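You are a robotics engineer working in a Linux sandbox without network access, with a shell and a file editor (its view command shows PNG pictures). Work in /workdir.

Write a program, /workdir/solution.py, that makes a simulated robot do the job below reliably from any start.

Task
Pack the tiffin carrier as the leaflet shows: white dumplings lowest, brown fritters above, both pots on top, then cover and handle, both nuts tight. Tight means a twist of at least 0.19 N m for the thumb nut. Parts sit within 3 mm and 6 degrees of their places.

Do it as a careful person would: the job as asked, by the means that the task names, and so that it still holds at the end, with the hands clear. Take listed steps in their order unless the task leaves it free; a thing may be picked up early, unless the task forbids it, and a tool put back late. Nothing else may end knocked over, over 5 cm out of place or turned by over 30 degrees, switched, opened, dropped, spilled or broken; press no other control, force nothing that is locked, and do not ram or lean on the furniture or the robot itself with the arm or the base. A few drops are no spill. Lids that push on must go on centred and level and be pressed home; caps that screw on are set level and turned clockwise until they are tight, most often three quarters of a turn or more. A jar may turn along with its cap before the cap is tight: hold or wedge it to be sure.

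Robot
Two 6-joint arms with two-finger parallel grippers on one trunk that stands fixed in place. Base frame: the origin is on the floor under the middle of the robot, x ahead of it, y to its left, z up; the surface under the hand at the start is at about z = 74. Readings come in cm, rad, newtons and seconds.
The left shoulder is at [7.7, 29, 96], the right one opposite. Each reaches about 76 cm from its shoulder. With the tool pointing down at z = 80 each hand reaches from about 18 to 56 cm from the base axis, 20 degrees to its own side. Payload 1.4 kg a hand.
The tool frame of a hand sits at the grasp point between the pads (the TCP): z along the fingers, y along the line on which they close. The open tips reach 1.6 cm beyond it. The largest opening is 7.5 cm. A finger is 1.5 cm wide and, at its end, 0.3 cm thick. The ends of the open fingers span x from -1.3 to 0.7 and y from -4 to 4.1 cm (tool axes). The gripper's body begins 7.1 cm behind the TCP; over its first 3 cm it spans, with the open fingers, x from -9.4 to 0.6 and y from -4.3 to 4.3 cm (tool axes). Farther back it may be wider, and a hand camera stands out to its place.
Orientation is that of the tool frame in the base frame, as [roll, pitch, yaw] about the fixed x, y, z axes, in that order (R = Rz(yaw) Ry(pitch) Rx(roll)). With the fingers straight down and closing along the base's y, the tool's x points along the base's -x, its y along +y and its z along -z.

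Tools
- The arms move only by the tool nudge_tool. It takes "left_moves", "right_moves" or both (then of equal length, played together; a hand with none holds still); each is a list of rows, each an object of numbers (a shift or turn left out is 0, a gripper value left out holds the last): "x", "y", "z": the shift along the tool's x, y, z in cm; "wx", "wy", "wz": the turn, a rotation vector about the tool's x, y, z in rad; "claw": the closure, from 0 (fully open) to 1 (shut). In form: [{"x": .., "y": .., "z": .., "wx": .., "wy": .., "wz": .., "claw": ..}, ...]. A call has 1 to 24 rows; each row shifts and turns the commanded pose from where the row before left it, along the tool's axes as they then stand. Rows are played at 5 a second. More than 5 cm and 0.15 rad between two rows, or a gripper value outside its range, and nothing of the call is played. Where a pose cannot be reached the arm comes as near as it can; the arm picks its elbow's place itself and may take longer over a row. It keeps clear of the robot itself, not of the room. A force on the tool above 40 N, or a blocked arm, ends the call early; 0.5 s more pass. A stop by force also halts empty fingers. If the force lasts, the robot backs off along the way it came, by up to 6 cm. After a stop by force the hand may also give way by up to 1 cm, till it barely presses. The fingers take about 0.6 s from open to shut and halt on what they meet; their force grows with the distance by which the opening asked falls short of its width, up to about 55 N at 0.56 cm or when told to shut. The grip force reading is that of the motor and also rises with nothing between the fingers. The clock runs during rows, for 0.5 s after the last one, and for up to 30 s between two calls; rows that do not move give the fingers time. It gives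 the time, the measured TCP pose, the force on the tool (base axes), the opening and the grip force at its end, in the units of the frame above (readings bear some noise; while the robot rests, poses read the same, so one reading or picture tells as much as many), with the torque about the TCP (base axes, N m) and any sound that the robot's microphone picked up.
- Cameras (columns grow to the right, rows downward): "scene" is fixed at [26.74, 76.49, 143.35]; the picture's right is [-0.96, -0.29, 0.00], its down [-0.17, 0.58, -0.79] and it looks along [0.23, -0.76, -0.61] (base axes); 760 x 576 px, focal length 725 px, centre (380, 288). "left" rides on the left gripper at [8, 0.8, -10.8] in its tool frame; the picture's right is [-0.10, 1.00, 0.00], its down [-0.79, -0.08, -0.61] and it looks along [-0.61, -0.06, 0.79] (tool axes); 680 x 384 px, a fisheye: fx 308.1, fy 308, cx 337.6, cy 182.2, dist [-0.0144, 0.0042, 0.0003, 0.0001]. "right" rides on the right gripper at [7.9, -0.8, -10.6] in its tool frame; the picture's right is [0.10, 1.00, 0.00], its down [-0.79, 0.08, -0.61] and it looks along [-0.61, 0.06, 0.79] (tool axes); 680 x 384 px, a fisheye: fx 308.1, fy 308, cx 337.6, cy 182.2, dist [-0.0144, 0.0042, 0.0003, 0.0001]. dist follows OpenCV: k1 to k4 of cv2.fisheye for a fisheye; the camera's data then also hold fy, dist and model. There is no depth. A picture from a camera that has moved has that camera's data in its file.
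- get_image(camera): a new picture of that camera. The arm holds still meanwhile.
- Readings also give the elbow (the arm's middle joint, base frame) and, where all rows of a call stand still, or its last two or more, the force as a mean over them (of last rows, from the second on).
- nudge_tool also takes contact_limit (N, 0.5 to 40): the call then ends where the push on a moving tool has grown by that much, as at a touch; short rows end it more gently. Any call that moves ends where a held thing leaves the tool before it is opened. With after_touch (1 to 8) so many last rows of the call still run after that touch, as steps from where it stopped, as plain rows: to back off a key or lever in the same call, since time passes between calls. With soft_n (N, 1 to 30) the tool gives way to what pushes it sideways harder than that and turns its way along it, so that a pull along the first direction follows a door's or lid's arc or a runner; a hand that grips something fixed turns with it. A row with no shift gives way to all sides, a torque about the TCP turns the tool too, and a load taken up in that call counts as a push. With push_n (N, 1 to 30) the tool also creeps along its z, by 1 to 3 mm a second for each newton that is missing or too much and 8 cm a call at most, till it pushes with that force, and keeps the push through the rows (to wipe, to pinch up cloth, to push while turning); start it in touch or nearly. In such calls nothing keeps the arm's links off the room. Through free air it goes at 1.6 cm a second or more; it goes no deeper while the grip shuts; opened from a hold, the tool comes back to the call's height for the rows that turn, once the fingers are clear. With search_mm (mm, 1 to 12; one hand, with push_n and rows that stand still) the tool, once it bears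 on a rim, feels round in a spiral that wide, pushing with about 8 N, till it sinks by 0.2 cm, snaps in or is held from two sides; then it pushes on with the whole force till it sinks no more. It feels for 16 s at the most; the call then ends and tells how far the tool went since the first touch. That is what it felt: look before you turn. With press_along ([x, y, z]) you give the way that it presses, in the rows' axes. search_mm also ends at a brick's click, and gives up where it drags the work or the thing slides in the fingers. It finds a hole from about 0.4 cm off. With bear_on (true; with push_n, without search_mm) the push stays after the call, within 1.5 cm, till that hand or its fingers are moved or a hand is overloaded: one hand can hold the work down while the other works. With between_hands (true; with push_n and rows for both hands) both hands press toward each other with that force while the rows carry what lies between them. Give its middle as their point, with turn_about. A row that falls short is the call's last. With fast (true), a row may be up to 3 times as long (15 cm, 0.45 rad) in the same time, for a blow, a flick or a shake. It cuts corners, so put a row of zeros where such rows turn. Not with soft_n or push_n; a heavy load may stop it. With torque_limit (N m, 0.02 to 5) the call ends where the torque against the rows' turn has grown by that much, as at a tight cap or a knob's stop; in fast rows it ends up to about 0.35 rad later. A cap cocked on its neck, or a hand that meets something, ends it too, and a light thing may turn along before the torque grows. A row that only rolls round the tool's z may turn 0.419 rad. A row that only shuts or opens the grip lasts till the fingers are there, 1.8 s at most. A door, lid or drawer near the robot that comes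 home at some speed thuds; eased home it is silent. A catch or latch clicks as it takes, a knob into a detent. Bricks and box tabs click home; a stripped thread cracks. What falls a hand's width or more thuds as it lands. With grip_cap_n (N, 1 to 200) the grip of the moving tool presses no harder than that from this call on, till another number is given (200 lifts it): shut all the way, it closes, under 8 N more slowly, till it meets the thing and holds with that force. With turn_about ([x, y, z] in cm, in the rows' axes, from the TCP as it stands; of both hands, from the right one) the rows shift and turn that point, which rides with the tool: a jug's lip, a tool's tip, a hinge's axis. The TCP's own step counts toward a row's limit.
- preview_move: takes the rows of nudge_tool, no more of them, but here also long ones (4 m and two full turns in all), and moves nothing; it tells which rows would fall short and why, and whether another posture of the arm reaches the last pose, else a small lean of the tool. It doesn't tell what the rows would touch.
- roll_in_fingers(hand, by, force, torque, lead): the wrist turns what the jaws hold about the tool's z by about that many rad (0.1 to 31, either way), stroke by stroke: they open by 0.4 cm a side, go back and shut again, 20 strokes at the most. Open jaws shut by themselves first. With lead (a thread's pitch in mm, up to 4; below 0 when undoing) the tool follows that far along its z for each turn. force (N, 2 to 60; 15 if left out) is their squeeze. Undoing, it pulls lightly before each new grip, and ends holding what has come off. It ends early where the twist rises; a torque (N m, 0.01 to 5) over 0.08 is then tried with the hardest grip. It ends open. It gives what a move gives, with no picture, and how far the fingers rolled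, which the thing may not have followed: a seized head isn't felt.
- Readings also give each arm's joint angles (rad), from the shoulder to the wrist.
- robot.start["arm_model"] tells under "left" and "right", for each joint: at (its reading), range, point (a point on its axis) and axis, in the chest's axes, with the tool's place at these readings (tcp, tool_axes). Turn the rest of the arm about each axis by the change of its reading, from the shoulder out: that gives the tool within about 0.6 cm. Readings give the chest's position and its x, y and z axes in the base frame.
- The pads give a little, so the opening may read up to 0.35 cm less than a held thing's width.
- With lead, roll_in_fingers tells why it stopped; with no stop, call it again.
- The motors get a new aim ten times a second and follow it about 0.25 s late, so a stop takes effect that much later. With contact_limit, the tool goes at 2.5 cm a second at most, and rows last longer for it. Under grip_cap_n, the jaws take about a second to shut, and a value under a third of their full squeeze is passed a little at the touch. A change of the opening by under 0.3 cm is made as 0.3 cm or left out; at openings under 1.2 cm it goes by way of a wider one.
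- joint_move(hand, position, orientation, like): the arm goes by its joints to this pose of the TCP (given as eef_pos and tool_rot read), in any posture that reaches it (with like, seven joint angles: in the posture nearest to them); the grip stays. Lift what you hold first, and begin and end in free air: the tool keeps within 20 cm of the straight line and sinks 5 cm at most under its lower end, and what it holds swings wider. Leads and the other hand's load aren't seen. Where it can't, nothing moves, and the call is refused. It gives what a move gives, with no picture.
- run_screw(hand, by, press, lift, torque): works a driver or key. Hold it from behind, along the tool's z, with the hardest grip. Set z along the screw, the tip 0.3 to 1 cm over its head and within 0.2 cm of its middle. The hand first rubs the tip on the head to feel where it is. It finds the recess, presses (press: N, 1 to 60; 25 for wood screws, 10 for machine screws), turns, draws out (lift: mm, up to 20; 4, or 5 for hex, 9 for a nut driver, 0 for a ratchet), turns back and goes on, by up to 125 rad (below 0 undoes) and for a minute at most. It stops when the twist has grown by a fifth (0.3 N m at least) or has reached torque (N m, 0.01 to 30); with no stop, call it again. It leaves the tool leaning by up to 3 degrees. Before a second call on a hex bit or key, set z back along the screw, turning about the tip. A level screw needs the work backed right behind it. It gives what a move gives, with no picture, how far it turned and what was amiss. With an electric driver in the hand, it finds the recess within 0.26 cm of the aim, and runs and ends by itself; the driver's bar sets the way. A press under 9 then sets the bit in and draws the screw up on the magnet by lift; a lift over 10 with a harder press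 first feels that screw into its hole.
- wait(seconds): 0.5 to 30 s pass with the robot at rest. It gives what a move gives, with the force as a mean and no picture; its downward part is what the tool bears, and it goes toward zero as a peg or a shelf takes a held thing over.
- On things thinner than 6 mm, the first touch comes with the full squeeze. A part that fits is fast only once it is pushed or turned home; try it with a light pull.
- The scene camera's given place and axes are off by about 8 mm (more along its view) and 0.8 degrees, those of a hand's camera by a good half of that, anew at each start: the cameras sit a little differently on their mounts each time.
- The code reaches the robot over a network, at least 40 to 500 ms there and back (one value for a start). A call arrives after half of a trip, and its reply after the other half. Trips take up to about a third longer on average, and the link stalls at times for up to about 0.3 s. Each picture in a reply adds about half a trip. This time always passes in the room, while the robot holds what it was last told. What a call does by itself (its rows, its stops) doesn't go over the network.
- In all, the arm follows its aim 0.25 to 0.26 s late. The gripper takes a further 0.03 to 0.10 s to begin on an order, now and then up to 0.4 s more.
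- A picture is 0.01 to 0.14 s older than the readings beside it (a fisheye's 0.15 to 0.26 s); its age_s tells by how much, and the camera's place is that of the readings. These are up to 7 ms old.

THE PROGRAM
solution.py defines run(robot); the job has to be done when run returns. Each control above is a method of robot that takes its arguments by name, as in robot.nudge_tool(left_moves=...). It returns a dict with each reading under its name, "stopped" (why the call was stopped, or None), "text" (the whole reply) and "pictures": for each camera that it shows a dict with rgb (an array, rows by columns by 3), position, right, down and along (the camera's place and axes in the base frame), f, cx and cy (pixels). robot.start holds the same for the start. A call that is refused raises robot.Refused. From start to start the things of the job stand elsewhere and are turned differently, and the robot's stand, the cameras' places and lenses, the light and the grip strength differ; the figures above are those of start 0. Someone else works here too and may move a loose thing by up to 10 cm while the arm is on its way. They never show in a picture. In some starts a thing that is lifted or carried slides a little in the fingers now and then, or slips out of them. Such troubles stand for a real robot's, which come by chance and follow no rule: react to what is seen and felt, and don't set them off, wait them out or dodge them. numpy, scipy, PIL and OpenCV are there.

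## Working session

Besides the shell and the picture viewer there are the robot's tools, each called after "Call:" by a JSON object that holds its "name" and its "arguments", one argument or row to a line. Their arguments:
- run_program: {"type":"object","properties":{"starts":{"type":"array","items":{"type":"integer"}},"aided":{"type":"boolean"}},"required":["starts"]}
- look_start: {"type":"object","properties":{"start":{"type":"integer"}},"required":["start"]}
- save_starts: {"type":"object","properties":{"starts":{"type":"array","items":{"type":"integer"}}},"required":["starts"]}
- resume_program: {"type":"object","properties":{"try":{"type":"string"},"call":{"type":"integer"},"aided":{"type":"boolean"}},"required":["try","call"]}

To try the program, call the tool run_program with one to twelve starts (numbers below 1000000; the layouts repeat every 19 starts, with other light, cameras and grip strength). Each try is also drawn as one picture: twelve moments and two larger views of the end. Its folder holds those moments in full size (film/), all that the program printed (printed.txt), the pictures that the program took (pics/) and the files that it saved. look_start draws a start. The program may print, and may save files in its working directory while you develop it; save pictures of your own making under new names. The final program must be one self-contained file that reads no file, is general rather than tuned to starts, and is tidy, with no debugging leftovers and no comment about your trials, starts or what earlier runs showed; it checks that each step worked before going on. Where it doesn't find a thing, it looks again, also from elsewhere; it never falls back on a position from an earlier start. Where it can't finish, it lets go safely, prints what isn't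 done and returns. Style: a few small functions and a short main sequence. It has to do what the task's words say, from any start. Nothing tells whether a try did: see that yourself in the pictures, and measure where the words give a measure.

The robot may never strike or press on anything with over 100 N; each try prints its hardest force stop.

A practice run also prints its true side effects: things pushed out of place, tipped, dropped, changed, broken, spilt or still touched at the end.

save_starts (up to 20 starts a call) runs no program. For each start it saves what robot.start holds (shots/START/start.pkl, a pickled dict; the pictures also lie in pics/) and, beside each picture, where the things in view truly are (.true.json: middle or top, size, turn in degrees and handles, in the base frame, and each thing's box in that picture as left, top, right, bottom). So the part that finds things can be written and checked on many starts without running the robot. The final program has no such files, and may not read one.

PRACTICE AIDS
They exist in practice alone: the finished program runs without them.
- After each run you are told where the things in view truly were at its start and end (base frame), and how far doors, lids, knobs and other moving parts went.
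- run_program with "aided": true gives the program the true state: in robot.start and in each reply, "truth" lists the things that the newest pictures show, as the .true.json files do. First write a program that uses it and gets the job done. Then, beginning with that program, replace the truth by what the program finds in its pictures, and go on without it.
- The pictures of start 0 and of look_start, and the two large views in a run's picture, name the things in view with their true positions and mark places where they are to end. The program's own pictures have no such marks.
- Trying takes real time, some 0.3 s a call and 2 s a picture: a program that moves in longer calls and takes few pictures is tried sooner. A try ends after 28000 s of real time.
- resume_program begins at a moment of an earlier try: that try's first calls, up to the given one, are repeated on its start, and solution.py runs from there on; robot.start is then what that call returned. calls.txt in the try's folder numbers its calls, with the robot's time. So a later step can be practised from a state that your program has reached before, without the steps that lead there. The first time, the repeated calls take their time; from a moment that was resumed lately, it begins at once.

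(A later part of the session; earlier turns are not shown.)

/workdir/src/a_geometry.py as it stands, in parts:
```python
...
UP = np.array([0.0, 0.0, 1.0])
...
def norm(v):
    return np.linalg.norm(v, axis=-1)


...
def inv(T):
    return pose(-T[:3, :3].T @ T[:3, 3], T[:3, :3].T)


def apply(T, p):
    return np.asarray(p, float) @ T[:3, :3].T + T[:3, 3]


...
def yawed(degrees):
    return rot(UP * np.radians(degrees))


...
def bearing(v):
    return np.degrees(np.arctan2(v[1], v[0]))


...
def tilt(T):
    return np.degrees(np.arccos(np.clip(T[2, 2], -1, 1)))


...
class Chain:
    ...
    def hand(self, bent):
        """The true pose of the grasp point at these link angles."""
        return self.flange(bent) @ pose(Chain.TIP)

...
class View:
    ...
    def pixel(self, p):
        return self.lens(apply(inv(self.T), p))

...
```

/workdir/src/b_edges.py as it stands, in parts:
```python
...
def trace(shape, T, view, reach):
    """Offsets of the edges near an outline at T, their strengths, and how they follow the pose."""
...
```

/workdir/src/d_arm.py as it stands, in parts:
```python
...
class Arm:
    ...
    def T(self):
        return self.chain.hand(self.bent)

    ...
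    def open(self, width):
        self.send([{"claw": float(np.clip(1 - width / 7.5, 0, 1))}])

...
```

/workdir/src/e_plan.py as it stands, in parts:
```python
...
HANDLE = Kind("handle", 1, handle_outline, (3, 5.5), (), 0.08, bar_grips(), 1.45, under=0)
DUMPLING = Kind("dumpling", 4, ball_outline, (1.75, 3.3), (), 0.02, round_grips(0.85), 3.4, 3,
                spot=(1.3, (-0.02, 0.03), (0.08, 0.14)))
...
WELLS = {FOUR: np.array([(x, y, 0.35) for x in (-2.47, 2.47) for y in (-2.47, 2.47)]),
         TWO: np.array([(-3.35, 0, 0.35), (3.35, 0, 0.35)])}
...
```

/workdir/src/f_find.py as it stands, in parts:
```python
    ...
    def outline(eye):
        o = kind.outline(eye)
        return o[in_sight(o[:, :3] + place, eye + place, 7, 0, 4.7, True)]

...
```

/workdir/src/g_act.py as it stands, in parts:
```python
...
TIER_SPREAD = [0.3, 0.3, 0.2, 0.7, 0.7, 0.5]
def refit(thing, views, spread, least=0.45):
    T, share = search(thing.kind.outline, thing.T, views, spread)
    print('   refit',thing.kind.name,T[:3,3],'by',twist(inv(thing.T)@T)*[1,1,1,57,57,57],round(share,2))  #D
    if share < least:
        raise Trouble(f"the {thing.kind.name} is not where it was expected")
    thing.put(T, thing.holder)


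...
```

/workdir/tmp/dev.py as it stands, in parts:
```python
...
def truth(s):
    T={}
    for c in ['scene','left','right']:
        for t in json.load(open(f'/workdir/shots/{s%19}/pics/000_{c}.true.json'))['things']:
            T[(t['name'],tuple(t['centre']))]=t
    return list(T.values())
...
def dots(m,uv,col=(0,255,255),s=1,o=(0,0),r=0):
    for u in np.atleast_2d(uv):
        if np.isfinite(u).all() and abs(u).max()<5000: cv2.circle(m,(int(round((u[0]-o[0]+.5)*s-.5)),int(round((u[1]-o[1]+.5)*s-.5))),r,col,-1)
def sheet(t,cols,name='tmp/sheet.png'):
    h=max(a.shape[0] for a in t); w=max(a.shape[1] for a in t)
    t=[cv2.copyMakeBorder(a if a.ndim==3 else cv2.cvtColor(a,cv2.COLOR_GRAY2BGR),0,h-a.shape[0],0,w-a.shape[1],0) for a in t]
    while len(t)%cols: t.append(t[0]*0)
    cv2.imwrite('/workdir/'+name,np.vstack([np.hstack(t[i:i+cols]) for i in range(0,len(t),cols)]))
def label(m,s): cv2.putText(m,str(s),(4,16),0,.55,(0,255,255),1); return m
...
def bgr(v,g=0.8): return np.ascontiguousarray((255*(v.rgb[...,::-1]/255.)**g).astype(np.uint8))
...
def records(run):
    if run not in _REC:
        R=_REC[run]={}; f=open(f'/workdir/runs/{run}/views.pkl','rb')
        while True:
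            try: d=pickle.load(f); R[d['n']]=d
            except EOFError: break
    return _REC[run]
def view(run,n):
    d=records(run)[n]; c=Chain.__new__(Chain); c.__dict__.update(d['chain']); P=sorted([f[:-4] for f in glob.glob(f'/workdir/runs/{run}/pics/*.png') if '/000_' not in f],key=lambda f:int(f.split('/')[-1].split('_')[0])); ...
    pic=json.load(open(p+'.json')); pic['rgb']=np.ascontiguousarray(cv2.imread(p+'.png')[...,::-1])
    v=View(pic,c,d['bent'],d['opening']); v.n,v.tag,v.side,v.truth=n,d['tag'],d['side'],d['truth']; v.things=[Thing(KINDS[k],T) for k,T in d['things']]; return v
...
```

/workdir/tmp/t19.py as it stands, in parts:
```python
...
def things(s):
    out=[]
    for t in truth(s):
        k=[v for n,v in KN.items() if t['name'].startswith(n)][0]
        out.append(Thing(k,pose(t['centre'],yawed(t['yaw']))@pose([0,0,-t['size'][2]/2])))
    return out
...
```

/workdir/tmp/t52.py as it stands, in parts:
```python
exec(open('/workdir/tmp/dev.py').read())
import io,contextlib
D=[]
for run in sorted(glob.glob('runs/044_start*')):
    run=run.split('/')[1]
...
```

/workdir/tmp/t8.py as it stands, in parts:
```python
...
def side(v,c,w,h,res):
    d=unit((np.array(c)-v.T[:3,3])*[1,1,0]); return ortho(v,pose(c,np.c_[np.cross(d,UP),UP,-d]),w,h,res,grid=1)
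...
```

```bash
cd /workdir; cat > tmp/t53.py <<'E'
exec(open('/workdir/tmp/dev.py').read())
import io,contextlib,re
out=[]
for run in sorted(glob.glob('runs/044_start*')):
    run=run.split('/')[1]; L=open(f'runs/{run}/out.txt').read().split('\n'); R=records(run); N=sorted(R)
    for i,l in enumerate(L):
        if not l.startswith('   lowered'): continue
        n=[int(x.split()[1]) for x in L[:i] if x.startswith('snap')][-1]; drop=[x for x in L[:i] if x.startswith('   nest')][-1].split()[-1]
        low=np.array(l.split('[')[1].split(']')[0].split(),float)
        d=R[n]; v=view(run,n); C=v.things[0].T
        tier=max([t for t in v.things if 'tier' in t.kind.name and norm(t.T[:2,3]-C[:2,3])<1],key=lambda t:t.T[2,3])
        part=min([t for t in v.things if not t.kind.lugged],key=lambda t:norm(t.middle-v.hand[:3,3]))
        with contextlib.redirect_stdout(io.StringIO()): refit(tier,[v],TIER_SPREAD,.3)
        def tr(d,near=None):
            tt=[t for t in d['truth'] if 'tier' in t['name'] and abs(t['centre'][2]-(tier.T[2,3]+2.3))<.8 and norm(np.array(t['centre'][:2])-tier.T[:2,3])<3][0]
            b=min([t for t in d['truth'] if t['name'][:4] in('rice','unni','chut')],key=lambda t:norm(np.array(t['centre'])-tt['centre']+2.3*UP-near))
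            return np.array(b['centre'])-tt['centre']+2.3*UP,b,tt
        est=part.middle-tier.T[:3,3]
        try: t1,b,tt=tr(d,est); t2,b2,tt2=tr(R[N[N.index(n)+1]],est*[1,1,0]+2*UP)
        except Exception as e: continue
        h=bearing(v.hand[:3,2]); lean=180-tilt(v.hand); Y=yawed(h)
        W=WELLS[tier.kind]@tier.T[:3,:3].T; w=W[norm(W[:,:2]-est[:2]).argmin()]
        bring=[x for x in L[:i] if x.startswith('  bring')][-1]; src=np.array(bring.split('[')[1].split(']')[0].split(),float); re_=norm(src[:2]-C[:2,3])<7
        e1=(t1-est)@Y; e2=(t2-w)@Y; lo=(tier.T[:3,:3]@low)@Y
        out.append((part.kind.name,re_,lean,*e1,*lo,*e2[:2]))
        print(run[9:],n,part.kind.name[:4],'re' if re_ else '  ',v.side[0],round(lean),drop,'hand err',e1,'lowered',lo,'final',e2[:2],'rest',(e2-e1-lo)[:2],'tilt',b['tilt'],b2['tilt'],'local',apply(inv(v.hand),part.middle))
for k in('dumpling','fritter','pot'):
  for r in(0,1):
    A=np.array([o[2:] for o in out if o[0]==k and o[1]==r])
    if len(A): print(k,r,len(A),A.mean(0),A.std(0))
E
python3 tmp/t53.py | cut -c1-200
```

```text
0 295 dump    r 48 0.05 hand err [ 0.22 -0.03 -0.08] lowered [-0.1  -0.05  0.17] final [0.17 0.19] rest [0.05 0.28] tilt 2 0 local [0.04 0.   1.03]
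0 412 dump re r 52 0.05 hand err [ 0.12  0.07 -0.01] lowered [-0.05  0.03  0.24] final [0.1 0.2] rest [0.03 0.1 ] tilt 0 0 local [0.23 0.   0.88]
0 450 dump re r 52 0.05 hand err [0.24 0.05 0.07] lowered [-0.09  0.01 -0.02] final [0.13 0.07] rest [-0.02  0.01] tilt 2 0 local [ 0.13 -0.01  0.75]
0 490 dump    r 44 0.05 hand err [ 0.44 -0.12 -0.12] lowered [0.09 0.01 0.08] final [ 0.43 -0.18] rest [-0.1  -0.06] tilt 1 0 local [-0.04 -0.    1.  ]
0 524 dump re r 48 0.05 hand err [ 0.21 -0.09  0.1 ] lowered [-0.13 -0.03 -0.14] final [ 0.04 -0.06] rest [-0.05  0.06] tilt 1 0 local [0.16 0.   0.95]
0 562 dump    r 40 0.8 hand err [ 0.27 -0.03 -0.18] lowered [-0.01 -0.1   0.99] final [ 0.1  -0.13] rest [-0.16  0.01] tilt 4 0 local [ 0.05 -0.    0.83]
0 673 dump re r 44 0.8 hand err [-0.23 -0.06 -0.07] lowered [0.01 0.08 0.67] final [-0.28 -0.1 ] rest [-0.06 -0.12] tilt 0 0 local [-0.05 -0.01  0.98]
0 705 dump    r 33 0.05 hand err [ 0.27  0.03 -0.12] lowered [0.16 0.02 0.2 ] final [0.35 0.02] rest [-0.08 -0.03] tilt 0 0 local [ 0.42 -0.    0.93]
0 944 dump re r 32 0.05 hand err [-0.    0.01  0.04] lowered [-0.05 -0.1   0.11] final [-0.08 -0.11] rest [-0.03 -0.02] tilt 2 0 local [0.21 0.   0.99]
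0 975 dump re r 48 0.05 hand err [ 0.02 -0.08  0.05] lowered [ 0.07 -0.1   0.18] final [ 0.14 -0.12] rest [0.05 0.07] tilt 1 0 local [ 0.19 -0.    0.96]
1 204 dump    r 45 0.05 hand err [0.1  0.06 0.12] lowered [ 0.   -0.03 -0.08] final [0.11 0.14] rest [0.   0.12] tilt 0 0 local [0.35 0.   0.81]
10 210 dump    r 44 0.05 hand err [ 0.16 -0.09  0.03] lowered [-0.01  0.03  0.1 ] final [0.11 0.07] rest [-0.04  0.13] tilt 0 0 local [0.12 0.   1.07]
11 311 dump    r 52 0.05 hand err [ 0.09 -0.01  0.05] lowered [-0.18 -0.07  0.14] final [-0.03  0.01] rest [0.05 0.09] tilt 1 0 local [-0.02 -0.01  0.93]
11 351 dump    r 49 0.05 hand err [0.05 0.05 0.05] lowered [-0.04  0.01  0.16] final [ 0.02 -0.14] rest [ 0.01 -0.2 ] tilt 1 0 local [ 0.27 -0.    0.9 ]
11 388 dump re r 52 0.05 hand err [0.2  0.09 0.02] lowered [0.07 0.09 0.29] final [0.32 0.24] rest [0.05 0.06] tilt 0 0 local [ 0.32 -0.01  0.87]
11 423 dump re r 51 0.05 hand err [-0.12  0.03  0.03] lowered [ 0.11 -0.02  0.26] final [ 0.06 -0.01] rest [ 0.07 -0.02] tilt 1 0 local [ 0.01 -0.01  0.94]
11 463 dump re r 52 0.05 hand err [ 0.28 -0.08  0.  ] lowered [ 0.02 -0.01  0.03] final [ 0.33 -0.1 ] rest [ 0.03 -0.01] tilt 1 0 local [0.15 0.   0.99]
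11 500 dump    r 36 0.8 hand err [ 0.18 -0.1   0.01] lowered [-0.04 -0.1   0.73] final [ 0.3  -0.13] rest [0.16 0.08] tilt 0 0 local [0.33 0.   1.01]
11 599 dump re r 52 0.05 hand err [ 0.3   0.01 -0.03] lowered [ 0.03 -0.02  0.25] final [ 0.35 -0.06] rest [ 0.03 -0.06] tilt 0 0 local [0.19 0.   0.94]
11 694 dump re r 52 0.05 hand err [ 0.06 -0.04  0.01] lowered [ 0.01 -0.01  0.25] final [ 0.15 -0.02] rest [0.08 0.03] tilt 1 0 local [0.19 0.   1.06]
11 854 dump re r 47 0.05 hand err [ 0.11 -0.03 -0.  ] lowered [-0.15  0.13  0.1 ] final [-0.02  0.13] rest [0.02 0.03] tilt 1 0 local [ 0.29 -0.    0.98]
11 888 dump re r 48 0.05 hand err [ 0.13  0.   -0.03] lowered [-0.01 -0.01  0.01] final [ 0.19 -0.06] rest [ 0.07 -0.05] tilt 1 0 local [0.2  0.   0.89]
13 181 dump    r 32 0.05 hand err [ 0.28 -0.17 -0.15] lowered [0.13 0.06 0.2 ] final [ 0.48 -0.12] rest [ 0.07 -0.01] tilt 1 0 local [ 0.   -0.    0.84]
13 214 dump re r 36 0.05 hand err [-0.05 -0.11  0.11] lowered [-0.06 -0.01  0.08] final [-0.1 -0. ] rest [0.01 0.11] tilt 0 0 local [ 0.37 -0.    1.03]
13 324 dump    r 36 0.05 hand err [ 0.36 -0.03 -0.12] lowered [-0.    0.07  0.16] final [0.33 0.02] rest [-0.03 -0.02] tilt 1 0 local [ 0.29 -0.    0.87]
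13 434 dump    r 32 0.05 hand err [ 0.36 -0.02 -0.14] lowered [ 0.04 -0.14  0.17] final [0.33 0.02] rest [-0.07  0.18] tilt 1 0 local [ 0.28 -0.    0.75]
13 472 dump re r 40 0.05 hand err [ 0.11 -0.06  0.12] lowered [-0.01  0.01  0.32] final [ 0.18 -0.08] rest [ 0.09 -0.03] tilt 1 0 local [0.28 0.   1.07]
13 508 dump    r 24 0.05 hand err [ 0.41 -0.14 -0.17] lowered [-0.    0.    0.28] final [ 0.32 -0.15] rest [-0.09 -0.01] tilt 0 0 local [0.31 0.   0.64]
13 543 dump re r 24 0.05 hand err [ 0.11 -0.11  0.1 ] lowered [-0.11  0.09 -0.04] final [ 0.03 -0.01] rest [0.03 0.01] tilt 1 0 local [ 0.38 -0.    1.  ]
13 574 dump re r 32 0.05 hand err [ 0.07  0.01 -0.03] lowered [-0.02  0.12  0.22] final [0.1  0.16] rest [0.04 0.03] tilt 0 0 local [ 0.28 -0.    0.99]
13 669 frit    r 32 0.05 hand err [ 0.29  0.04 -0.09] lowered [ 0.07 -0.04  0.24] final [0.4  0.03] rest [0.03 0.03] tilt 4 0 local [ 0.03 -0.    0.71]
13 702 frit re r 40 0.05 hand err [ 0.18  0.09 -0.05] lowered [ 0.08 -0.06  0.11] final [0.33 0.06] rest [0.06 0.03] tilt 0 0 local [ 0.39 -0.    0.83]
13 735 frit    r 36 0.05 hand err [0.07 0.07 0.11] lowered [0.05 0.12 0.27] final [0.28 0.06] rest [ 0.15 -0.13] tilt 2 0 local [ 0.22 -0.    0.87]
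13 769 frit    r 35 0.05 hand err [ 0.03  0.03 -0.01] lowered [ 0.   -0.02  0.2 ] final [ 0.07 -0.  ] rest [ 0.04 -0.01] tilt 1 0 local [0.34 0.   1.  ]
13 805 frit    r 24 0.05 hand err [ 0.18 -0.05  0.03] lowered [-0.04 -0.03  0.06] final [ 0.09 -0.08] rest [-0.05  0.  ] tilt 0 0 local [0.46 0.   0.84]
13 1044 pot    r 39 0.05 hand err [-0.03 -0.07  0.07] lowered [ 0.01 -0.03  0.09] final [-0.06  0.01] rest [-0.04  0.11] tilt 2 0 local [1.16 0.   1.89]
15 284 dump    r 28 0.05 hand err [ 0.05 -0.06 -0.15] lowered [ 0.09 -0.09  0.2 ] final [0.14 0.05] rest [-0.   0.2] tilt 2 0 local [ 0.04 -0.01  0.8 ]
15 469 dump re r 36 0.05 hand err [ 0.09 -0.01 -0.  ] lowered [ 0.01 -0.08  0.1 ] final [ 0.09 -0.05] rest [-0.02  0.04] tilt 1 0 local [0.32 0.   0.93]
15 815 dump re r 36 0.05 hand err [ 0.01 -0.08  0.04] lowered [-0.08 -0.08 -0.06] final [ 0.04 -0.13] rest [0.11 0.03] tilt 1 0 local [ 0.38 -0.    0.98]
17 296 dump    r 45 0.05 hand err [ 0.22 -0.14 -0.3 ] lowered [ 0.15 -0.07  0.26] final [ 0.48 -0.08] rest [0.11 0.13] tilt 12 0 local [ 0.35 -0.01  0.91]
17 422 dump re r 48 0.05 hand err [-0.13 -0.01  0.08] lowered [-0.03  0.04 -0.09] final [-0.23 -0.18] rest [-0.08 -0.21] tilt 3 0 local [ 0.19 -0.01  0.92]
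17 520 dump re r 48 0.05 hand err [ 0.21 -0.1   0.07] lowered [ 0.05 -0.01  0.2 ] final [ 0.26 -0.11] rest [-0.   -0.01] tilt 1 0 local [0.59 0.01 1.03]
17 622 dump re r 47 0.05 hand err [ 0.17 -0.04 -0.04] lowered [0.15 0.11 0.01] final [ 0.33 -0.04] rest [ 0.   -0.11] tilt 1 0 local [0.23 0.   1.02]
17 731 dump re r 48 0.05 hand err [ 0.14 -0.12 -0.  ] lowered [-0.02  0.11  0.01] final [ 0.05 -0.16] rest [-0.06 -0.16] tilt 1 0 local [ 0.21 -0.    0.96]
17 834 dump    r 44 0.05 hand err [ 0.33  0.05 -0.01] lowered [0.05 0.04 0.14] final [ 0.31 -0.14] rest [-0.07 -0.24] tilt 1 0 local [0.03 0.01 0.86]
17 874 dump re l 51 0.05 hand err [ 0.02 -0.02  0.01] lowered [ 0.01  0.06 -0.02] final [ 0.11 -0.09] rest [ 0.08 -0.14] tilt 1 0 local [0.33 0.   0.85]
17 988 dump    l 32 0.05 hand err [ 0.16 -0.06 -0.02] lowered [0.13 0.05 0.29] final [ 0.3  -0.05] rest [ 0.01 -0.04] tilt 0 0 local [0.19 0.   0.98]
4 280 dump    r 28 0.05 hand err [ 0.25  0.01 -0.13] lowered [0.07 0.01 0.2 ] final [0.29 0.09] rest [-0.03  0.07] tilt 0 0 local [ 0.24 -0.    0.88]
4 320 dump re r 28 0.05 hand err [-0.19 -0.01  0.14] lowered [-0.03  0.04  0.  ] final [-0.23  0.02] rest [-0.   -0.01] tilt 1 0 local [0.47 0.01 1.11]
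4 351 dump re r 28 0.05 hand err [ 0.29 -0.02 -0.09] lowered [ 0.13 -0.02  0.28] final [0.49 0.09] rest [0.07 0.13] tilt 0 0 local [0.32 0.   0.94]
4 388 dump re r 32 0.05 hand err [ 0.35 -0.07  0.02] lowered [0.11 0.01 0.12] final [ 0.47 -0.12] rest [ 0.   -0.06] tilt 1 0 local [0.36 0.   1.06]
4 418 dump re r 31 0.05 hand err [0.17 0.01 0.07] lowered [-0.13  0.06 -0.07] final [0.07 0.01] rest [ 0.02 -0.06] tilt 1 0 local [0.39 0.   1.02]
4 448 dump    r 27 0.05 hand err [ 0.12 -0.13 -0.11] lowered [ 0.07 -0.02  0.17] final [ 0.27 -0.05] rest [0.08 0.09] tilt 0 0 local [ 0.15 -0.    0.8 ]
4 482 dump re r 32 0.05 hand err [0.3  0.09 0.09] lowered [0.13 0.08 0.2 ] final [0.39 0.09] rest [-0.04 -0.08] tilt 0 0 local [ 0.33 -0.01  1.01]
4 518 dump re r 32 0.05 hand err [ 0.07 -0.02 -0.02] lowered [0.07 0.02 0.16] final [0.02 0.06] rest [-0.12  0.06] tilt 0 0 local [ 0.41 -0.    0.94]
4 554 dump    r 16 0.05 hand err [ 0.09 -0.02 -0.06] lowered [ 0.   -0.05  0.1 ] final [ 0.07 -0.03] rest [-0.02  0.04] tilt 1 0 local [ 0.39 -0.01  0.77]
4 585 dump    r 16 0.05 hand err [ 0.11 -0.02  0.06] lowered [0.04 0.02 0.04] final [ 0.02 -0.04] rest [-0.13 -0.04] tilt 1 0 local [ 0.26 -0.    0.66]
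4 614 dump re r 31 0.05 hand err [-0.06 -0.02 -0.01] lowered [-0.17  0.03  0.13] final [-0.21  0.  ] rest [ 0.02 -0.01] tilt 1 0 local [ 0.03 -0.01  0.83]
4 651 dump re r 28 0.05 hand err [ 0.17  0.05 -0.04] lowered [ 0.08 -0.04  0.15] final [ 0.35 -0.05] rest [ 0.1  -0.06] tilt 0 0 local [ 0.42 -0.    0.95]
4 1005 frit    r 28 0.05 hand err [ 0.05 -0.03 -0.  ] lowered [ 0.08 -0.02  0.19] final [-0.47  0.02] rest [-0.6   0.06] tilt 24 0 local [ 0.26 -0.    0.83]
4 1039 frit re r 32 0.05 hand err [ 0.07 -0.14  0.03] lowered [-0.07  0.03 -0.03] final [-0.11  0.03] rest [-0.11  0.14] tilt 1 0 local [0.32 0.   0.99]
4 1069 frit    r 28 0.05 hand err [ 0.1  -0.05  0.03] lowered [-0.01 -0.01  0.13] final [0.11 0.06] rest [0.03 0.12] tilt 1 0 local [0.09 0.   0.86]
4 1101 frit    r 12 0.05 hand err [-0.01  0.11  0.04] lowered [-0.01  0.03  0.12] final [-0.05  0.09] rest [-0.04 -0.04] tilt 0 0 local [0.57 0.   0.86]
4 1139 frit    r 16 0.05 hand err [ 0.06 -0.04  0.08] lowered [-0.01 -0.11  0.05] final [-0.02 -0.25] rest [-0.07 -0.1 ] tilt 0 0 local [0.41 0.   0.92]
4 1169 frit re r 24 0.05 hand err [-0.02 -0.09  0.01] lowered [-0.04 -0.03  0.14] final [-0.03  0.03] rest [0.03 0.14] tilt 0 0 local [0.29 0.   1.04]
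4 1259 pot    r 36 0.05 hand err [0.01 0.07 0.13] lowered [ 0.04 -0.01  0.15] final [-0.06  0.14] rest [-0.11  0.08] tilt 1 0 local [ 0.93 -0.02  1.85]
4 1296 pot    r 44 0.05 hand err [-0.06 -0.03  0.09] lowered [ 0.02 -0.    0.06] final [-0.14  0.01] rest [-0.1   0.04] tilt 1 0 local [ 1.2  -0.    1.82]
5 208 dump    r 36 0.05 hand err [0.21 0.03 0.05] lowered [ 0.11 -0.12  0.26] final [ 0.25 -0.1 ] rest [-0.06 -0.01] tilt 1 0 local [ 0.19 -0.    0.84]
6 218 dump    r 52 0.05 hand err [0.09 0.05 0.01] lowered [ 0.03 -0.03  0.23] final [ 0.07 -0.06] rest [-0.05 -0.08] tilt 1 0 local [ 0.25 -0.01  0.96]
6 258 dump    r 48 0.05 hand err [ 0.16 -0.08 -0.04] lowered [-0.04  0.08  0.24] final [ 0.2  -0.08] rest [ 0.08 -0.08] tilt 0 0 local [0.07 0.   1.  ]
6 295 dump    r 36 0.8 hand err [ 0.31  0.07 -0.24] lowered [ 0.11 -0.02  0.93] final [0.35 0.02] rest [-0.07 -0.03] tilt 1 0 local [0.07 0.   0.78]
6 700 dump re r 52 0.05 hand err [ 0.32  0.05 -0.04] lowered [-0.03 -0.04  0.15] final [ 0.33 -0.13] rest [ 0.05 -0.15] tilt 1 0 local [ 0.22 -0.    0.8 ]
6 736 dump re r 52 0.05 hand err [ 0.04 -0.03  0.03] lowered [0.11 0.05 0.18] final [0.31 0.13] rest [0.16 0.11] tilt 0 0 local [ 0.17 -0.    0.91]
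6 830 dump re r 47 0.05 hand err [ 0.11 -0.1   0.06] lowered [0.02 0.07 0.26] final [0.09 0.01] rest [-0.04  0.04] tilt 1 0 local [ 0.25 -0.    0.91]
7 182 dump    r 28 0.05 hand err [ 0.31 -0.11 -0.22] lowered [-0.01  0.04  0.28] final [ 0.33 -0.02] rest [0.02 0.06] tilt 0 0 local [ 0.13 -0.    0.75]
7 212 dump re r 31 0.05 hand err [-0.01 -0.11  0.06] lowered [0.06 0.04 0.19] final [-0.03  0.06] rest [-0.08  0.13] tilt 1 0 local [0.26 0.   0.94]
7 243 dump    r 28 0.05 hand err [ 0.42 -0.01 -0.17] lowered [0.11 0.14 0.24] final [0.48 0.05] rest [-0.04 -0.09] tilt 0 0 local [0.2  0.   0.84]
7 276 dump re r 36 0.05 hand err [-0.04 -0.05 -0.06] lowered [ 0.02 -0.05  0.09] final [ 0.01 -0.16] rest [ 0.03 -0.07] tilt 0 0 local [0.1  0.   0.88]
7 307 dump    r 16 0.05 hand err [ 0.1   0.02 -0.1 ] lowered [-0.04  0.    0.26] final [ 0.16 -0.07] rest [ 0.1  -0.09] tilt 1 0 local [0.46 0.   0.82]
7 340 dump re r 12 0.05 hand err [ 0.06 -0.01 -0.04] lowered [ 0.   -0.07  0.09] final [ 0.08 -0.12] rest [ 0.01 -0.04] tilt 1 0 local [0.44 0.   0.8 ]
7 371 dump    r 13 0.05 hand err [ 0.07 -0.07  0.02] lowered [0.14 0.02 0.16] final [ 0.12 -0.11] rest [-0.09 -0.06] tilt 1 0 local [0.52 0.01 0.68]
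7 401 dump re r 24 0.05 hand err [ 1.12 -0.13  0.08] lowered [-0.43  0.15 -0.02] final [ 0.26 -0.25] rest [-0.43 -0.27] tilt 0 35 local [0.31 0.   0.9 ]
7 441 dump re r 31 0.05 hand err [-0.22 -0.12  0.11] lowered [-0.04  0.04  0.08] final [-0.3  -0.26] rest [-0.05 -0.18] tilt 35 35 local [0.16 0.   0.97]
7 529 frit    r 28 0.05 hand err [ 0.12 -0.    0.01] lowered [ 0.15 -0.09  0.08] final [ 0.12 -0.13] rest [-0.16 -0.04] tilt 0 0 local [0.11 0.   0.83]
7 565 frit    r 27 0.05 hand err [ 0.15  0.08 -0.14] lowered [-0.07 -0.03  0.14] final [ 0.11 -0.03] rest [ 0.04 -0.09] tilt 1 0 local [ 0.07 -0.01  0.92]
7 671 frit    r 16 0.05 hand err [ 0.13  0.08 -0.05] lowered [-0.05 -0.06  0.05] final [ 0.01 -0.04] rest [-0.06 -0.07] tilt 0 0 local [0.4  0.   0.73]
7 702 frit    r 24 0.05 hand err [ 0.23  0.01 -0.03] lowered [0.1  0.04 0.11] final [ 0.24 -0.1 ] rest [-0.09 -0.14] tilt 1 0 local [0.38 0.   0.83]
7 792 pot    r 52 0.05 hand err [ 0.07 -0.01  0.04] lowered [-0.05  0.01  0.24] final [-0.05 -0.01] rest [-0.07 -0.02] tilt 1 0 local [1.19 0.01 1.7 ]
7 828 pot    l 52 0.05 hand err [-0.16 -0.02  0.18] lowered [ 0.07 -0.02  0.27] final [ 0.05 -0.02] rest [0.14 0.01] tilt 1 0 local [1.35 0.02 1.69]
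9 194 dump    r 37 0.05 hand err [ 0.26 -0.   -0.09] lowered [0.15 0.07 0.15] final [0.31 0.03] rest [-0.1  -0.03] tilt 1 0 local [ 0.33 -0.    0.95]
dumpling 0 30 [34.86  0.21 -0.04 -0.08  0.04 -0.01  0.25  0.24 -0.03] [10.96  0.12  0.07  0.1   0.08  0.07  0.23  0.14  0.09]
dumpling 1 40 [40.05  0.11 -0.03  0.02 -0.01  0.02  0.12  0.11 -0.03] [10.45  0.22  0.06  0.06  0.1   0.06  0.15  0.2   0.11]
fritter 0 12 [25.52  0.12  0.02 -0.    0.02 -0.02  0.14  0.07 -0.03] [7.28 0.08 0.05 0.07 0.07 0.06 0.07 0.2  0.09]
fritter 1 3 [31.72  0.08 -0.05 -0.   -0.01 -0.02  0.07  0.06  0.04] [6.62 0.08 0.1  0.04 0.07 0.04 0.07 0.19 0.02]
pot 0 5 [44.46 -0.03 -0.01  0.1   0.02 -0.01  0.16 -0.05  0.03] [6.75 0.08 0.05 0.05 0.04 0.01 0.08 0.06 0.06]
```

```bash
cd /workdir; python3 - <<'E'
exec(open('/workdir/tmp/dev.py').read())
from collections import Counter
c=Counter(); tl=[]
for s in range(19):
    for t in truth(s):
        if t['name'][:4] in('rice','unni'): c[(t['name'][:4],tuple(t['size']))]+=1; tl.append(t['tilt'])
print(c); print(sorted(tl)[-25:]); print([t for t in truth(0) if t['name'][:4]=='rice'][0])
T=[]
for run,n in (('044_start13',181),('044_start13',324),('044_start13',669),('044_start0',490),('044_start7',243),('044_start4',1005),('044_start17',296),('044_start7',441)):
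    R=records(run); N=sorted(R); i=N.index(n)
    for m in N[i-2:i+1]:
        v=view(run,m); part=min([t for t in v.things if not t.kind.lugged],key=lambda t:norm(t.middle-v.hand[:3,3]))
        c=v.pixel(part.middle).round().astype(int); im=cv2.copyMakeBorder(bgr(v),60,60,60,60,0)[c[1]:c[1]+120,c[0]:c[0]+120]
        im=cv2.resize(im,None,fx=2,fy=2,interpolation=cv2.INTER_CUBIC)
        o=part.kind.outline(apply(inv(part.T),v.T[:3,3])); dots(im,v.pixel(apply(part.T,o[::2,:3])),s=2,o=c-60)
        T.append(label(np.ascontiguousarray(im[::-1,::-1]),f'{run[9:]} {m} {v.tag}'))
sheet(T,6)
E
```

```text
Counter({('rice', (3.5, 3.5, 3.3)): 76, ('unni', (3.5, 3.5, 3.3)): 76})
[0, 0, 0, 0, 0, 0, 0, 0, 0, 0, 0, 0, 0, 0, 2, 23, 27, 86, 101, 125, 125, 177, 180, 180, 180]
{'name': 'rice dumpling', 'centre': [50.7, 2.0, 76.4], 'size': [3.5, 3.5, 3.3], 'yaw': 171.0, 'tilt': 0, 'foot_top_z': [74.8, 78.1], 'box': [469, 185, 494, 210]}
```

View /workdir/tmp/sheet.png

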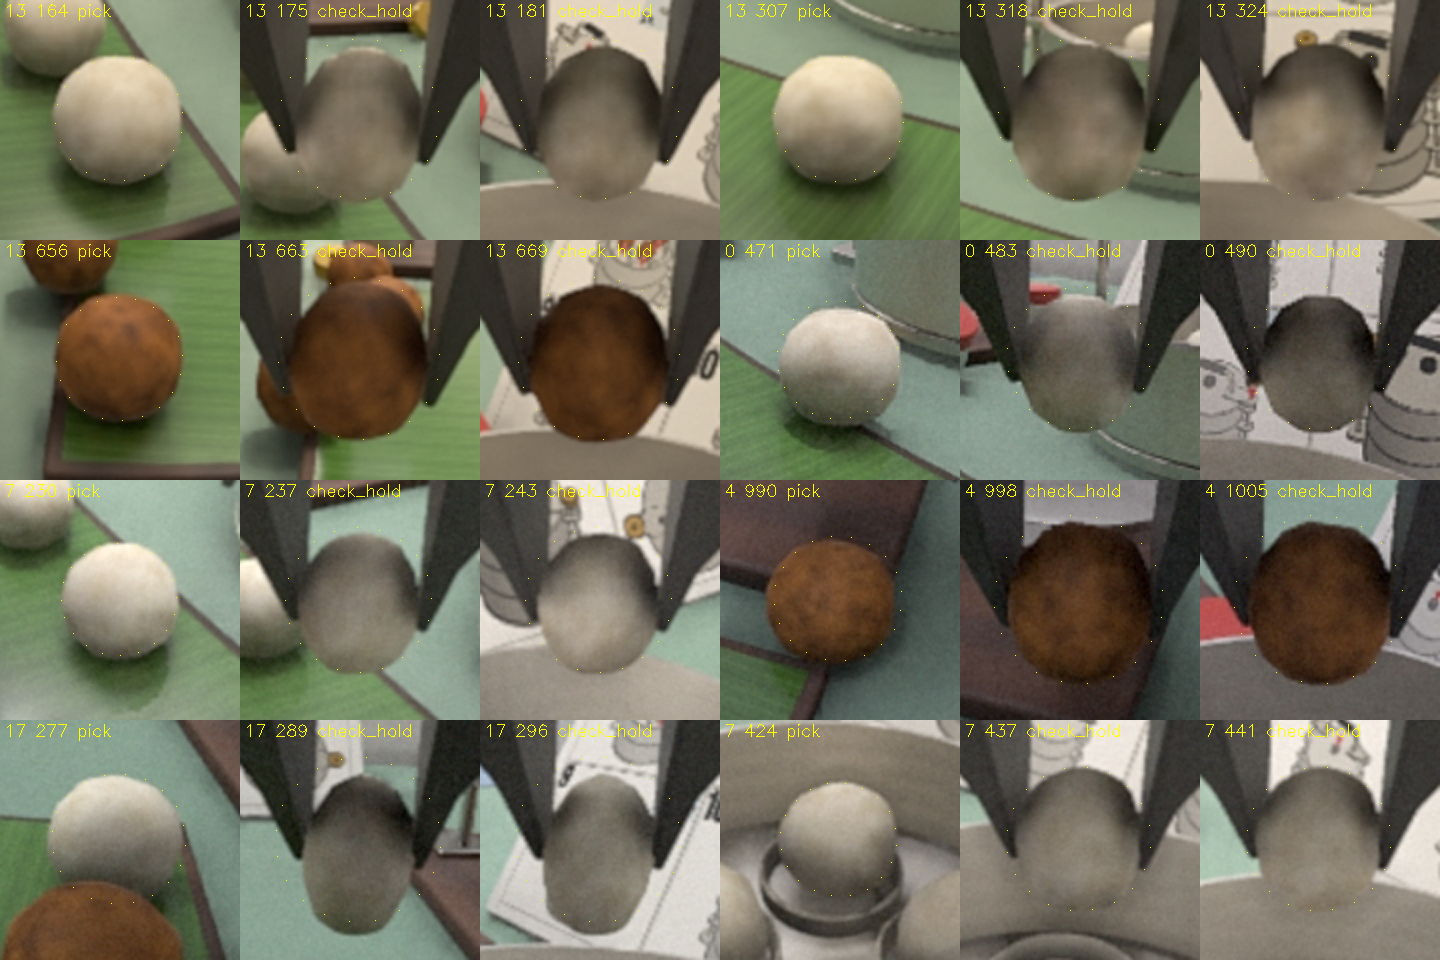

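```bash
cd /workdir; awk '$1>=274 && $1<=312' runs/044_start17/trace.txt | cut -c1-220; sed -n '/^snap 277/,/^snap 311/p' runs/044_start17/out.txt | cut -c1-220; for s in 0 1 4 5 6 7 9 10 11 13 15 17; do echo -n "$s: "; grep -E "shut/pick" runs/044_start$s/trace.txt | awk '{ if ($(NF-1)>1.5 && $(NF-1)<3.6) printf "%s%s/%s ", $4, $(NF-1), $NF}'; echo; done
```

```text
274 470.1 anchor r [ 38.11 -15.34  83.14] lag [0.1  0.14 0.09] [0.3 0.  0.2]
275 471.3 send/open/pick r 1 [ 38.09 -15.43  83.07] lag [0.08 0.05 0.02] [ 0.3 -0.1  0.2] F [1.0, 1.1, -0.4] M [0.01, 0.04, -0.02] w 5.0 0.1
278 474.3 send/play/line r 3 [ 39.26 -15.88  78.91] lag [ 0.02 -0.13  0.1 ] [ 0.3 -0.1  0.1] F [-0.9, -0.2, 1.2] M [-0.06, 0.08, -0.03] w 5.0 0.1
279 475.3 send/play/line r 1 [ 39.11 -15.86  77.91] lag [-0.12 -0.2  -0.04] [-0.2  0.4 -0.1] F [-0.4, -0.8, 1.5] M [-0.03, 0.09, 0.05] w 5.0 0.0
280 476.2 send/play/line r 1 [ 39.41 -15.57  78.08] lag [ 0.09 -0.09  0.11] [-0.2 -0.1  0. ] F [1.2, 2.2, -0.6] M [-0.09, 0.1, -0.07] w 5.0 0.0
281 477.2 send/play/line r 1 [ 39.14 -15.58  77.94] lag [ 0.02  0.01 -0.02] [-0.2 -0.   0.1] F [3.9, 1.9, -4.2] M [-0.01, -0.02, 0.05] w 5.0 0.2
282 478.2 send/play/line r 1 [ 39.18 -15.66  77.91] lag [-0.    0.03 -0.05] [-0.2  0.1  0.1] F [0.4, 0.5, -0.5] M [-0.01, -0.03, 0.01] w 5.0 0.1
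283 479.1 send/play/line r 1 [ 39.22 -15.71  77.92] lag [-0.02  0.09 -0.04] [-0.2  0.2  0.2] F [-1.8, -1.8, 2.6] M [-0.11, 0.14, 0.01] w 5.0 0.1
284 480.2 send/play/line r 1 [ 39.39 -15.83  77.77] lag [0.12 0.05 0.13] [ 0.3 -0.3 -0.1] F [-4.0, -0.6, 1.7] M [0.01, -0.12, -0.09] w 5.0 0.0
285 482.1 send/shut/pick r 1 [ 39.4  -15.82  77.74] lag [0.13 0.06 0.1 ] [ 0.3 -0.4  0. ] F [-0.6, 0.5, 1.4] M [-0.04, 0.02, -0.04] w 3.15 1.8
286 484.1 send/play/line r 3 [ 39.35 -15.96  81.49] lag [-0.17 -0.16 -0.34] [-0.2  0.4  0. ] F [1.7, 1.9, -2.2] M [-0.04, 0.03, -0.03] w 2.3 13.1
290 488.9 send/play/go r 5 [ 34.98 -17.81  85.52] lag [ 0.19 -0.02 -0.06] [0.1 0.3 0. ] F [2.5, 1.4, -2.1] M [0.04, 0.02, 0.02] w 2.32 5.8
291 492.7 send/play/go r 15 [55.76 -1.45 88.67] lag [-0.36  0.04 -0.02] [-0.1  0.1 -0.3] F [-12.5, -5.0, -1.2] M [0.04, -0.12, -0.12] w 2.32 5.6
292 494.4 send/play/go r 5 [60.31  0.95 84.89] lag [-0.14 -0.04  0.14] [-0.1  0.  -0.1] F [-8.3, -3.5, -0.3] M [0.05, -0.03, -0.03] w 2.32 5.4
293 495.4 anchor r [60.44  0.94 84.94] lag [-0.   -0.05  0.18] [-0.1  0.  -0.1]
297 499.9 send/play/line r 4 [60.44  0.93 80.29] lag [ 0.07 -0.02  0.31] [-0.2  0.2 -0.1] F [-8.6, -4.6, 2.3] M [0.0, -0.05, -0.02] w 2.32 5.8
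298 500.9 send/play/line r 1 [60.25  1.03 80.11] lag [0.02 0.15 0.19] [-0.3  0.2 -0.1] F [8.4, 3.6, -0.4] M [-0.06, 0.11, 0.0] w 2.32 5.7
299 501.8 send/play/line r 1 [60.2   0.97 79.44] lag [0.03 0.09 0.54] [-0.2  0.  -0.2] F [1.3, 0.2, 0.8] M [-0.02, 0.06, 0.0] w 2.32 5.7
300 502.8 send/play/line r 1 [60.21  0.91 79.  ] lag [0.02 0.02 0.37] [-0.3 -0.1 -0.4] F [0.0, 1.4, 0.5] M [-0.03, 0.07, 0.0] w 2.32 5.6
301 503.8 send/play/line r 1 [60.34  0.94 78.92] lag [ 0.13 -0.01  0.67] [ 0.2 -0.2 -0.2] F [-3.4, -1.7, 2.2] M [-0.05, 0.06, -0.07] w 2.32 5.2
302 504.7 send/play/line r 1 [60.39  0.97 78.93] lag [0.22 0.11 0.88] [ 0.6 -0.5  0.2] F [-0.2, -0.3, 1.7] M [-0.03, 0.13, -0.02] w 2.32 5.3
303 505.7 send/play/line r 1 [60.39  0.98 78.84] lag [0.35 0.17 1.  ] [ 1.  -0.9  0.3] F [0.1, -0.4, 3.8] M [-0.08, 0.19, 0.05] w 2.32 5.1
304 506.9 send/open/let_go r 1 [60.29  0.94 78.7 ] lag [0.25 0.13 0.86] [ 0.8 -0.7  0.2] F [-0.8, 0.1, 1.7] M [0.03, 0.01, 0.04] w 4.22 0.0
305 508.5 send/play/line r 4 [60.14  0.97 82.67] lag [-0.16  0.04 -0.53] [-0.1  0.3  0.2] F [10.2, 4.9, -2.9] M [-0.02, 0.05, 0.05] w 4.22 0.1
306 510.2 send/play/go r 4 [59.99  0.81 85.92] lag [-0.19 -0.08 -0.75] [-0.3  0.5  0. ] F [-1.2, -0.7, -1.3] M [0.03, -0.09, 0.03] w 4.22 0.1
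307 512.2 send/play/go r 6 [50.53 -4.67 87.78] lag [ 0.23  0.21 -0.08] [0.  0.1 0.3] F [3.1, 2.5, 1.7] M [0.04, -0.02, 0.05] w 4.22 0.1
308 513.2 anchor r [50.29 -5.01 87.5 ] lag [-0.02 -0.12 -0.37] [-0.2  0.6  0.1]
309 514.5 send/open/gaze r 1 [50.22 -4.92 87.48] lag [-0.09 -0.03 -0.39] [-0.1  0.6  0.2] F [1.3, 0.4, 0.0] M [0.02, 0.0, -0.01] w 7.5 0.1
312 520.0 send/play/go r 6 [50.07 -5.   94.91] lag [-0.18 -0.03 -0.57] [-0.2  0.3 -0. ] F [-1.4, -0.2, -2.3] M [0.03, -0.06, -0.02] w 7.5 0.0
snap 277 472.5 pick r [ 37.3 -15.8  82.6] 5.0 riceng[42.0,-9.5,76.4]y-96t0 riceng[40.0,-16.4,76.4]y-89t0 unnier[33.6,-7.7,76.4]y19t0 unnier[34.9,-15.1,76.4]y-96t0
   refit dumpling [ 38.99 -16.23  74.7 ] by [-0.1   0.12  0.01 -0.   -0.    0.  ] 0.78
snap 289 486.6 check_hold r [ 38.5 -16.2  81. ] 2.32 riceng[42.0,-9.5,76.4]y-96t0 riceng[39.9,-16.6,79.9]y-88t11 unnier[33.6,-7.7,76.4]y19t0 unnier[34.9,-15.1,76.4]y-96t0
   nest 0.6 0.05
snap 296 497.9 check_hold r [59.4  0.7 84.1] 2.32 tiffer[58.3,-1.8,82.5]y-87t0 riceng[60.9,1.0,82.9]y-29t12 fourer[58.2,-1.8,77.1]y-86t0
   refit four-well tier [57.27 -1.79 74.79] by [ 0.01 -0.11 -0.01 -0.11  0.2   0.02] 0.97
   lowered [-0.05  0.16  0.26] [ 0.2  0.9  0.1  0.6  0.7 -0. ]
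snap 311 515.8 gaze r [49.3 -5.3 86.9] 7.5 tiffer[58.3,-1.8,82.5]y-87t0
0: r2.88/7.5 r3.14/5.9 r2.94/9.5 r2.85/6.2 r3.04/10.9 r3.14/4.9 r3.07/1.4 r3.1/7.7 r3.14/9.2 r2.98/6.9 
1: r2.96/8.8 
4: r3.1/6.2 r3.22/9.9 r3.04/12.1 r3.06/11.4 r3.02/10.1 r3.01/8.9 r3.06/6.4 r3.02/5.8 r2.9/5.7 r3.02/11.8 r3.33/2.2 r3.07/4.2 r3.06/12.9 r3.22/9.8 r3.09/4.1 r3.07/5.7 r3.07/7.6 r3.15/1.7 r2.06/57.0 
5: r2.85/6.7 
6: r2.92/5.6 r2.99/3.9 r2.99/9.4 r3.06/3.2 r2.99/3.4 r3.06/6.7 
7: r3.12/7.9 r3.06/7.6 r3.17/13.1 r3.02/9.8 r2.98/9.4 r2.98/5.2 r3.02/6.9 r3.12/10.7 r3.12/11.1 r3.08/4.8 r2.98/4.2 r2.98/3.2 r3.06/3.7 r2.05/57.4 
9: r2.94/6.0 
10: r3.18/1.4 
11: r2.94/4.1 r2.91/4.6 r3.04/5.4 r3.04/5.0 r3.1/4.5 r2.98/3.7 r3.07/8.4 r2.85/5.3 r3.01/5.3 r3.01/8.8 
13: r3.17/1.6 r2.99/4.2 r3.08/11.1 r2.92/4.8 r3.04/12.7 r3.1/10.4 r2.95/7.3 r3.01/10.2 r2.99/4.0 r3.04/3.6 r3.04/11.2 r3.06/11.7 r3.01/9.9 
15: r3.15/1.2 r2.99/3.7 r3.1/8.3 
17: r3.15/1.8 r2.55/2.6 r2.26/8.8 r2.51/9.9 r2.56/2.3 r2.93/6.9 l3.08/9.6 l2.91/4.3 
```

```bash
cd /workdir; python3 - <<'E'
import glob,re
for f in sorted(glob.glob('runs/04[34]_start*/trace.txt')):
    L=open(f).read().split('\n'); out=[]
    for i,l in enumerate(L):
        if 'shut/pick' in l:
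            w=l.split()[-2:]
            if 2.15<float(w[0])<3.6:
                t=float(l.split()[1])-float(L[i-1].split()[1]); w0=L[i-1].split()[-2]
                nxt=[x.split()[-2:] for x in L[i+1:i+4] if 'anchor' not in x and x]
                out.append(f"{w0}>{w[0]}/{w[1]}({t:.1f})>{nxt[0][0]}/{nxt[0][1]}" if nxt else '')
    print(f[5:16],' '.join(out))
E
```

```text
043_start1/ 
043_start10 5.03>2.92/7.1(2.1)>2.85/4.8 5.07>2.92/7.1(2.0)>2.89/4.4 5.0>3.15/1.6(2.0)>3.15/2.0 5.11>3.03/8.0(1.9)>2.96/3.4 5.03>3.11/10.5(2.1)>2.89/4.7 5.07>2.89/4.9(2.1)>2.89/4.4 5.07>3.0/10.3(2.0)>2.89/4.6 5.11>2.92/5.8(2.0)>2.92/5.0 4.81>3.0/6.2(2.4)>2.96/3.4
043_start11 4.99>3.1/3.1(2.0)>3.07/2.4 4.96>2.88/4.8(2.0)>2.88/4.1 5.08>3.07/6.6(1.9)>2.98/2.6 4.99>2.85/5.8(2.5)>2.82/5.0 5.05>3.22/2.4(1.9)>2.79/6.6 5.08>3.07/8.4(2.0)>2.98/3.1 4.99>2.91/4.9(2.2)>2.91/4.1 4.84>3.1/6.8(1.7)>3.01/3.2
043_start13 5.0>3.08/10.5(2.0)>2.9/5.0
043_start15 
043_start16 5.0>3.1/4.8(1.9)>3.06/2.8 4.96>3.08/5.2(1.8)>3.04/3.0 5.0>3.16/11.4(1.8)>2.92/4.2 4.82>3.06/9.3(1.9)>2.96/3.8 5.12>3.08/7.3(1.7)>3.0/3.0
043_start17 
043_start4/ 
043_start5/ 4.99>2.92/5.4(2.1)>2.89/3.8 4.99>3.12/5.9(1.9)>3.04/2.5 5.03>2.96/9.4(2.3)>2.89/5.2 4.99>3.08/4.7(1.9)>3.04/2.7
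043_start7/ 5.02>3.15/1.5(2.3)>2.75/6.7 4.96>3.21/2.3(1.8)>2.77/6.6 4.98>3.04/10.8(2.3)>2.79/5.5 5.0>3.15/1.9(2.0)>2.75/6.5
043_start8/ 4.96>3.07/4.1(1.8)>3.04/2.9 5.1>2.93/4.6(2.0)>2.93/4.2 5.1>2.96/5.9(2.0)>2.9/4.4 5.1>3.02/8.8(2.0)>2.93/3.8
043_start9/ 5.01>3.03/9.0(1.8)>2.91/3.8 5.1>3.06/12.6(2.1)>2.91/4.2 5.1>3.0/10.1(2.1)>2.91/4.2 5.1>3.0/9.9(2.1)>2.91/4.3 5.1>3.18/8.6(1.9)>2.97/3.2 4.98>3.15/2.2(1.9)>2.82/5.4 4.98>3.06/8.4(1.9)>2.88/4.0 4.98>3.09/5.2(1.9)>3.06/2.6 5.1>2.97/7.3(2.1)>2.91/4.6 5.1>2.88/8.0(2.8)>2.85/6.5 5.1>3.24/10.9(1.9)>3.0/3.1 4.98>3.09/3.9(1.9)>3.06/2.1 4.95>3.0/10.4(2.1)>2.88/4.5
044_start0/ 4.99>2.88/7.5(2.4)>2.82/5.9 4.38>3.14/5.9(1.4)>3.04/2.3 4.19>2.94/9.5(1.8)>2.85/5.2 5.12>2.85/6.2(2.7)>2.85/5.4 4.19>3.04/10.9(1.4)>2.91/3.6 4.99>3.14/4.9(1.9)>3.07/3.0 4.35>3.07/1.4(1.8)>2.82/5.8 5.12>3.1/7.7(1.7)>3.01/3.4 4.42>3.14/9.2(1.5)>2.91/4.2 4.19>2.98/6.9(1.4)>2.91/3.9
044_start1/ 4.99>2.96/8.8(2.0)>2.89/4.4
044_start10 5.03>3.18/1.4(1.8)>2.85/4.7
044_start11 5.02>2.94/4.1(2.1)>2.91/4.2 5.12>2.91/4.6(2.2)>2.91/4.1 4.19>3.04/5.4(1.3)>2.98/3.1 4.22>3.04/5.0(1.5)>3.01/3.1 4.4>3.1/4.5(1.5)>3.07/2.6 5.05>2.98/3.7(2.1)>2.94/3.4 4.15>3.07/8.4(1.6)>2.88/4.6 4.4>2.85/5.3(2.4)>2.85/5.4 4.19>3.01/5.3(1.5)>2.98/3.5 4.37>3.01/8.8(1.7)>2.91/4.3
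044_start13 5.0>3.17/1.6(1.9)>2.72/5.7 4.19>2.99/4.2(1.5)>2.95/2.4 5.09>3.08/11.1(2.1)>2.92/3.9 5.09>2.92/4.8(2.1)>2.9/4.5 4.18>3.04/12.7(1.5)>2.9/4.4 4.99>3.1/10.4(1.9)>2.9/4.6 4.18>2.95/7.3(1.5)>2.9/4.6 4.39>3.01/10.2(1.4)>2.9/4.2 5.09>2.99/4.0(2.1)>2.99/3.7 4.37>3.04/3.6(1.5)>3.02/3.3 4.82>3.04/11.2(1.9)>2.92/3.7 4.82>3.06/11.7(2.1)>2.92/4.2 5.09>3.01/9.9(2.0)>2.9/4.6
044_start15 4.99>3.15/1.2(2.1)>2.83/5.4 4.21>2.99/3.7(1.8)>2.99/3.5 4.39>3.1/8.3(1.8)>2.9/4.8
044_start17 5.0>3.15/1.8(1.9)>2.3/13.1 4.35>2.55/2.6(2.2)>2.55/2.2 4.1>2.26/8.8(2.7)>2.24/7.2 4.2>2.51/9.9(1.8)>2.39/4.0 4.41>2.56/2.3(2.2)>2.56/1.7 4.96>2.93/6.9(2.2)>2.89/4.5 4.29>3.08/9.6(1.6)>2.96/3.2 4.98>2.91/4.3(2.2)>2.89/4.7
044_start4/ 4.98>3.1/6.2(1.8)>3.02/3.2 4.21>3.22/9.9(1.3)>2.98/3.6 4.38>3.04/12.1(1.5)>2.9/3.9 4.19>3.06/11.4(1.4)>2.91/4.2 4.19>3.02/10.1(1.4)>2.91/4.5 5.1>3.01/8.9(2.1)>2.91/4.2 4.21>3.06/6.4(1.4)>2.99/3.1 4.19>3.02/5.8(1.4)>2.98/3.7 4.98>2.9/5.7(2.0)>2.88/4.4 4.98>3.02/11.8(1.8)>2.9/4.8 4.19>3.33/2.2(1.4)>2.98/3.7 4.38>3.07/4.2(1.4)>3.06/2.3 4.99>3.06/12.9(1.9)>2.9/4.1 4.38>3.22/9.8(1.4)>2.9/4.0 4.99>3.09/4.1(1.8)>3.06/2.4 4.96>3.07/5.7(1.9)>3.02/2.5 4.82>3.07/7.6(1.6)>2.99/2.9 4.38>3.15/1.7(1.4)>2.82/5.6
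044_start5/ 4.99>2.85/6.7(2.1)>2.81/5.4
044_start6/ 4.97>2.92/5.6(2.0)>2.88/5.0 5.08>2.99/3.9(2.0)>2.95/2.8 4.97>2.99/9.4(2.0)>2.88/4.4 4.39>3.06/3.2(1.4)>3.02/2.7 4.21>2.99/3.4(1.4)>2.99/3.6 4.21>3.06/6.7(1.2)>2.99/3.2
044_start7/ 5.04>3.12/7.9(2.0)>2.91/3.6 4.2>3.06/7.6(1.4)>2.96/3.0 4.98>3.17/13.1(2.0)>2.91/4.4 4.2>3.02/9.8(1.7)>2.91/4.2 5.09>2.98/9.4(2.3)>2.89/4.2 4.2>2.98/5.2(1.7)>2.96/3.5 5.09>3.02/6.9(2.2)>2.96/3.8 4.37>3.12/10.7(1.7)>2.89/4.6 4.37>3.12/11.1(1.6)>2.89/3.8 4.98>3.08/4.8(2.1)>3.04/3.0 5.09>2.98/4.2(2.3)>2.96/3.0 5.09>2.98/3.2(2.2)>2.98/3.2 4.98>3.06/3.7(2.0)>3.04/2.8
044_start9/ 4.98>2.94/6.0(2.1)>2.88/4.1
```

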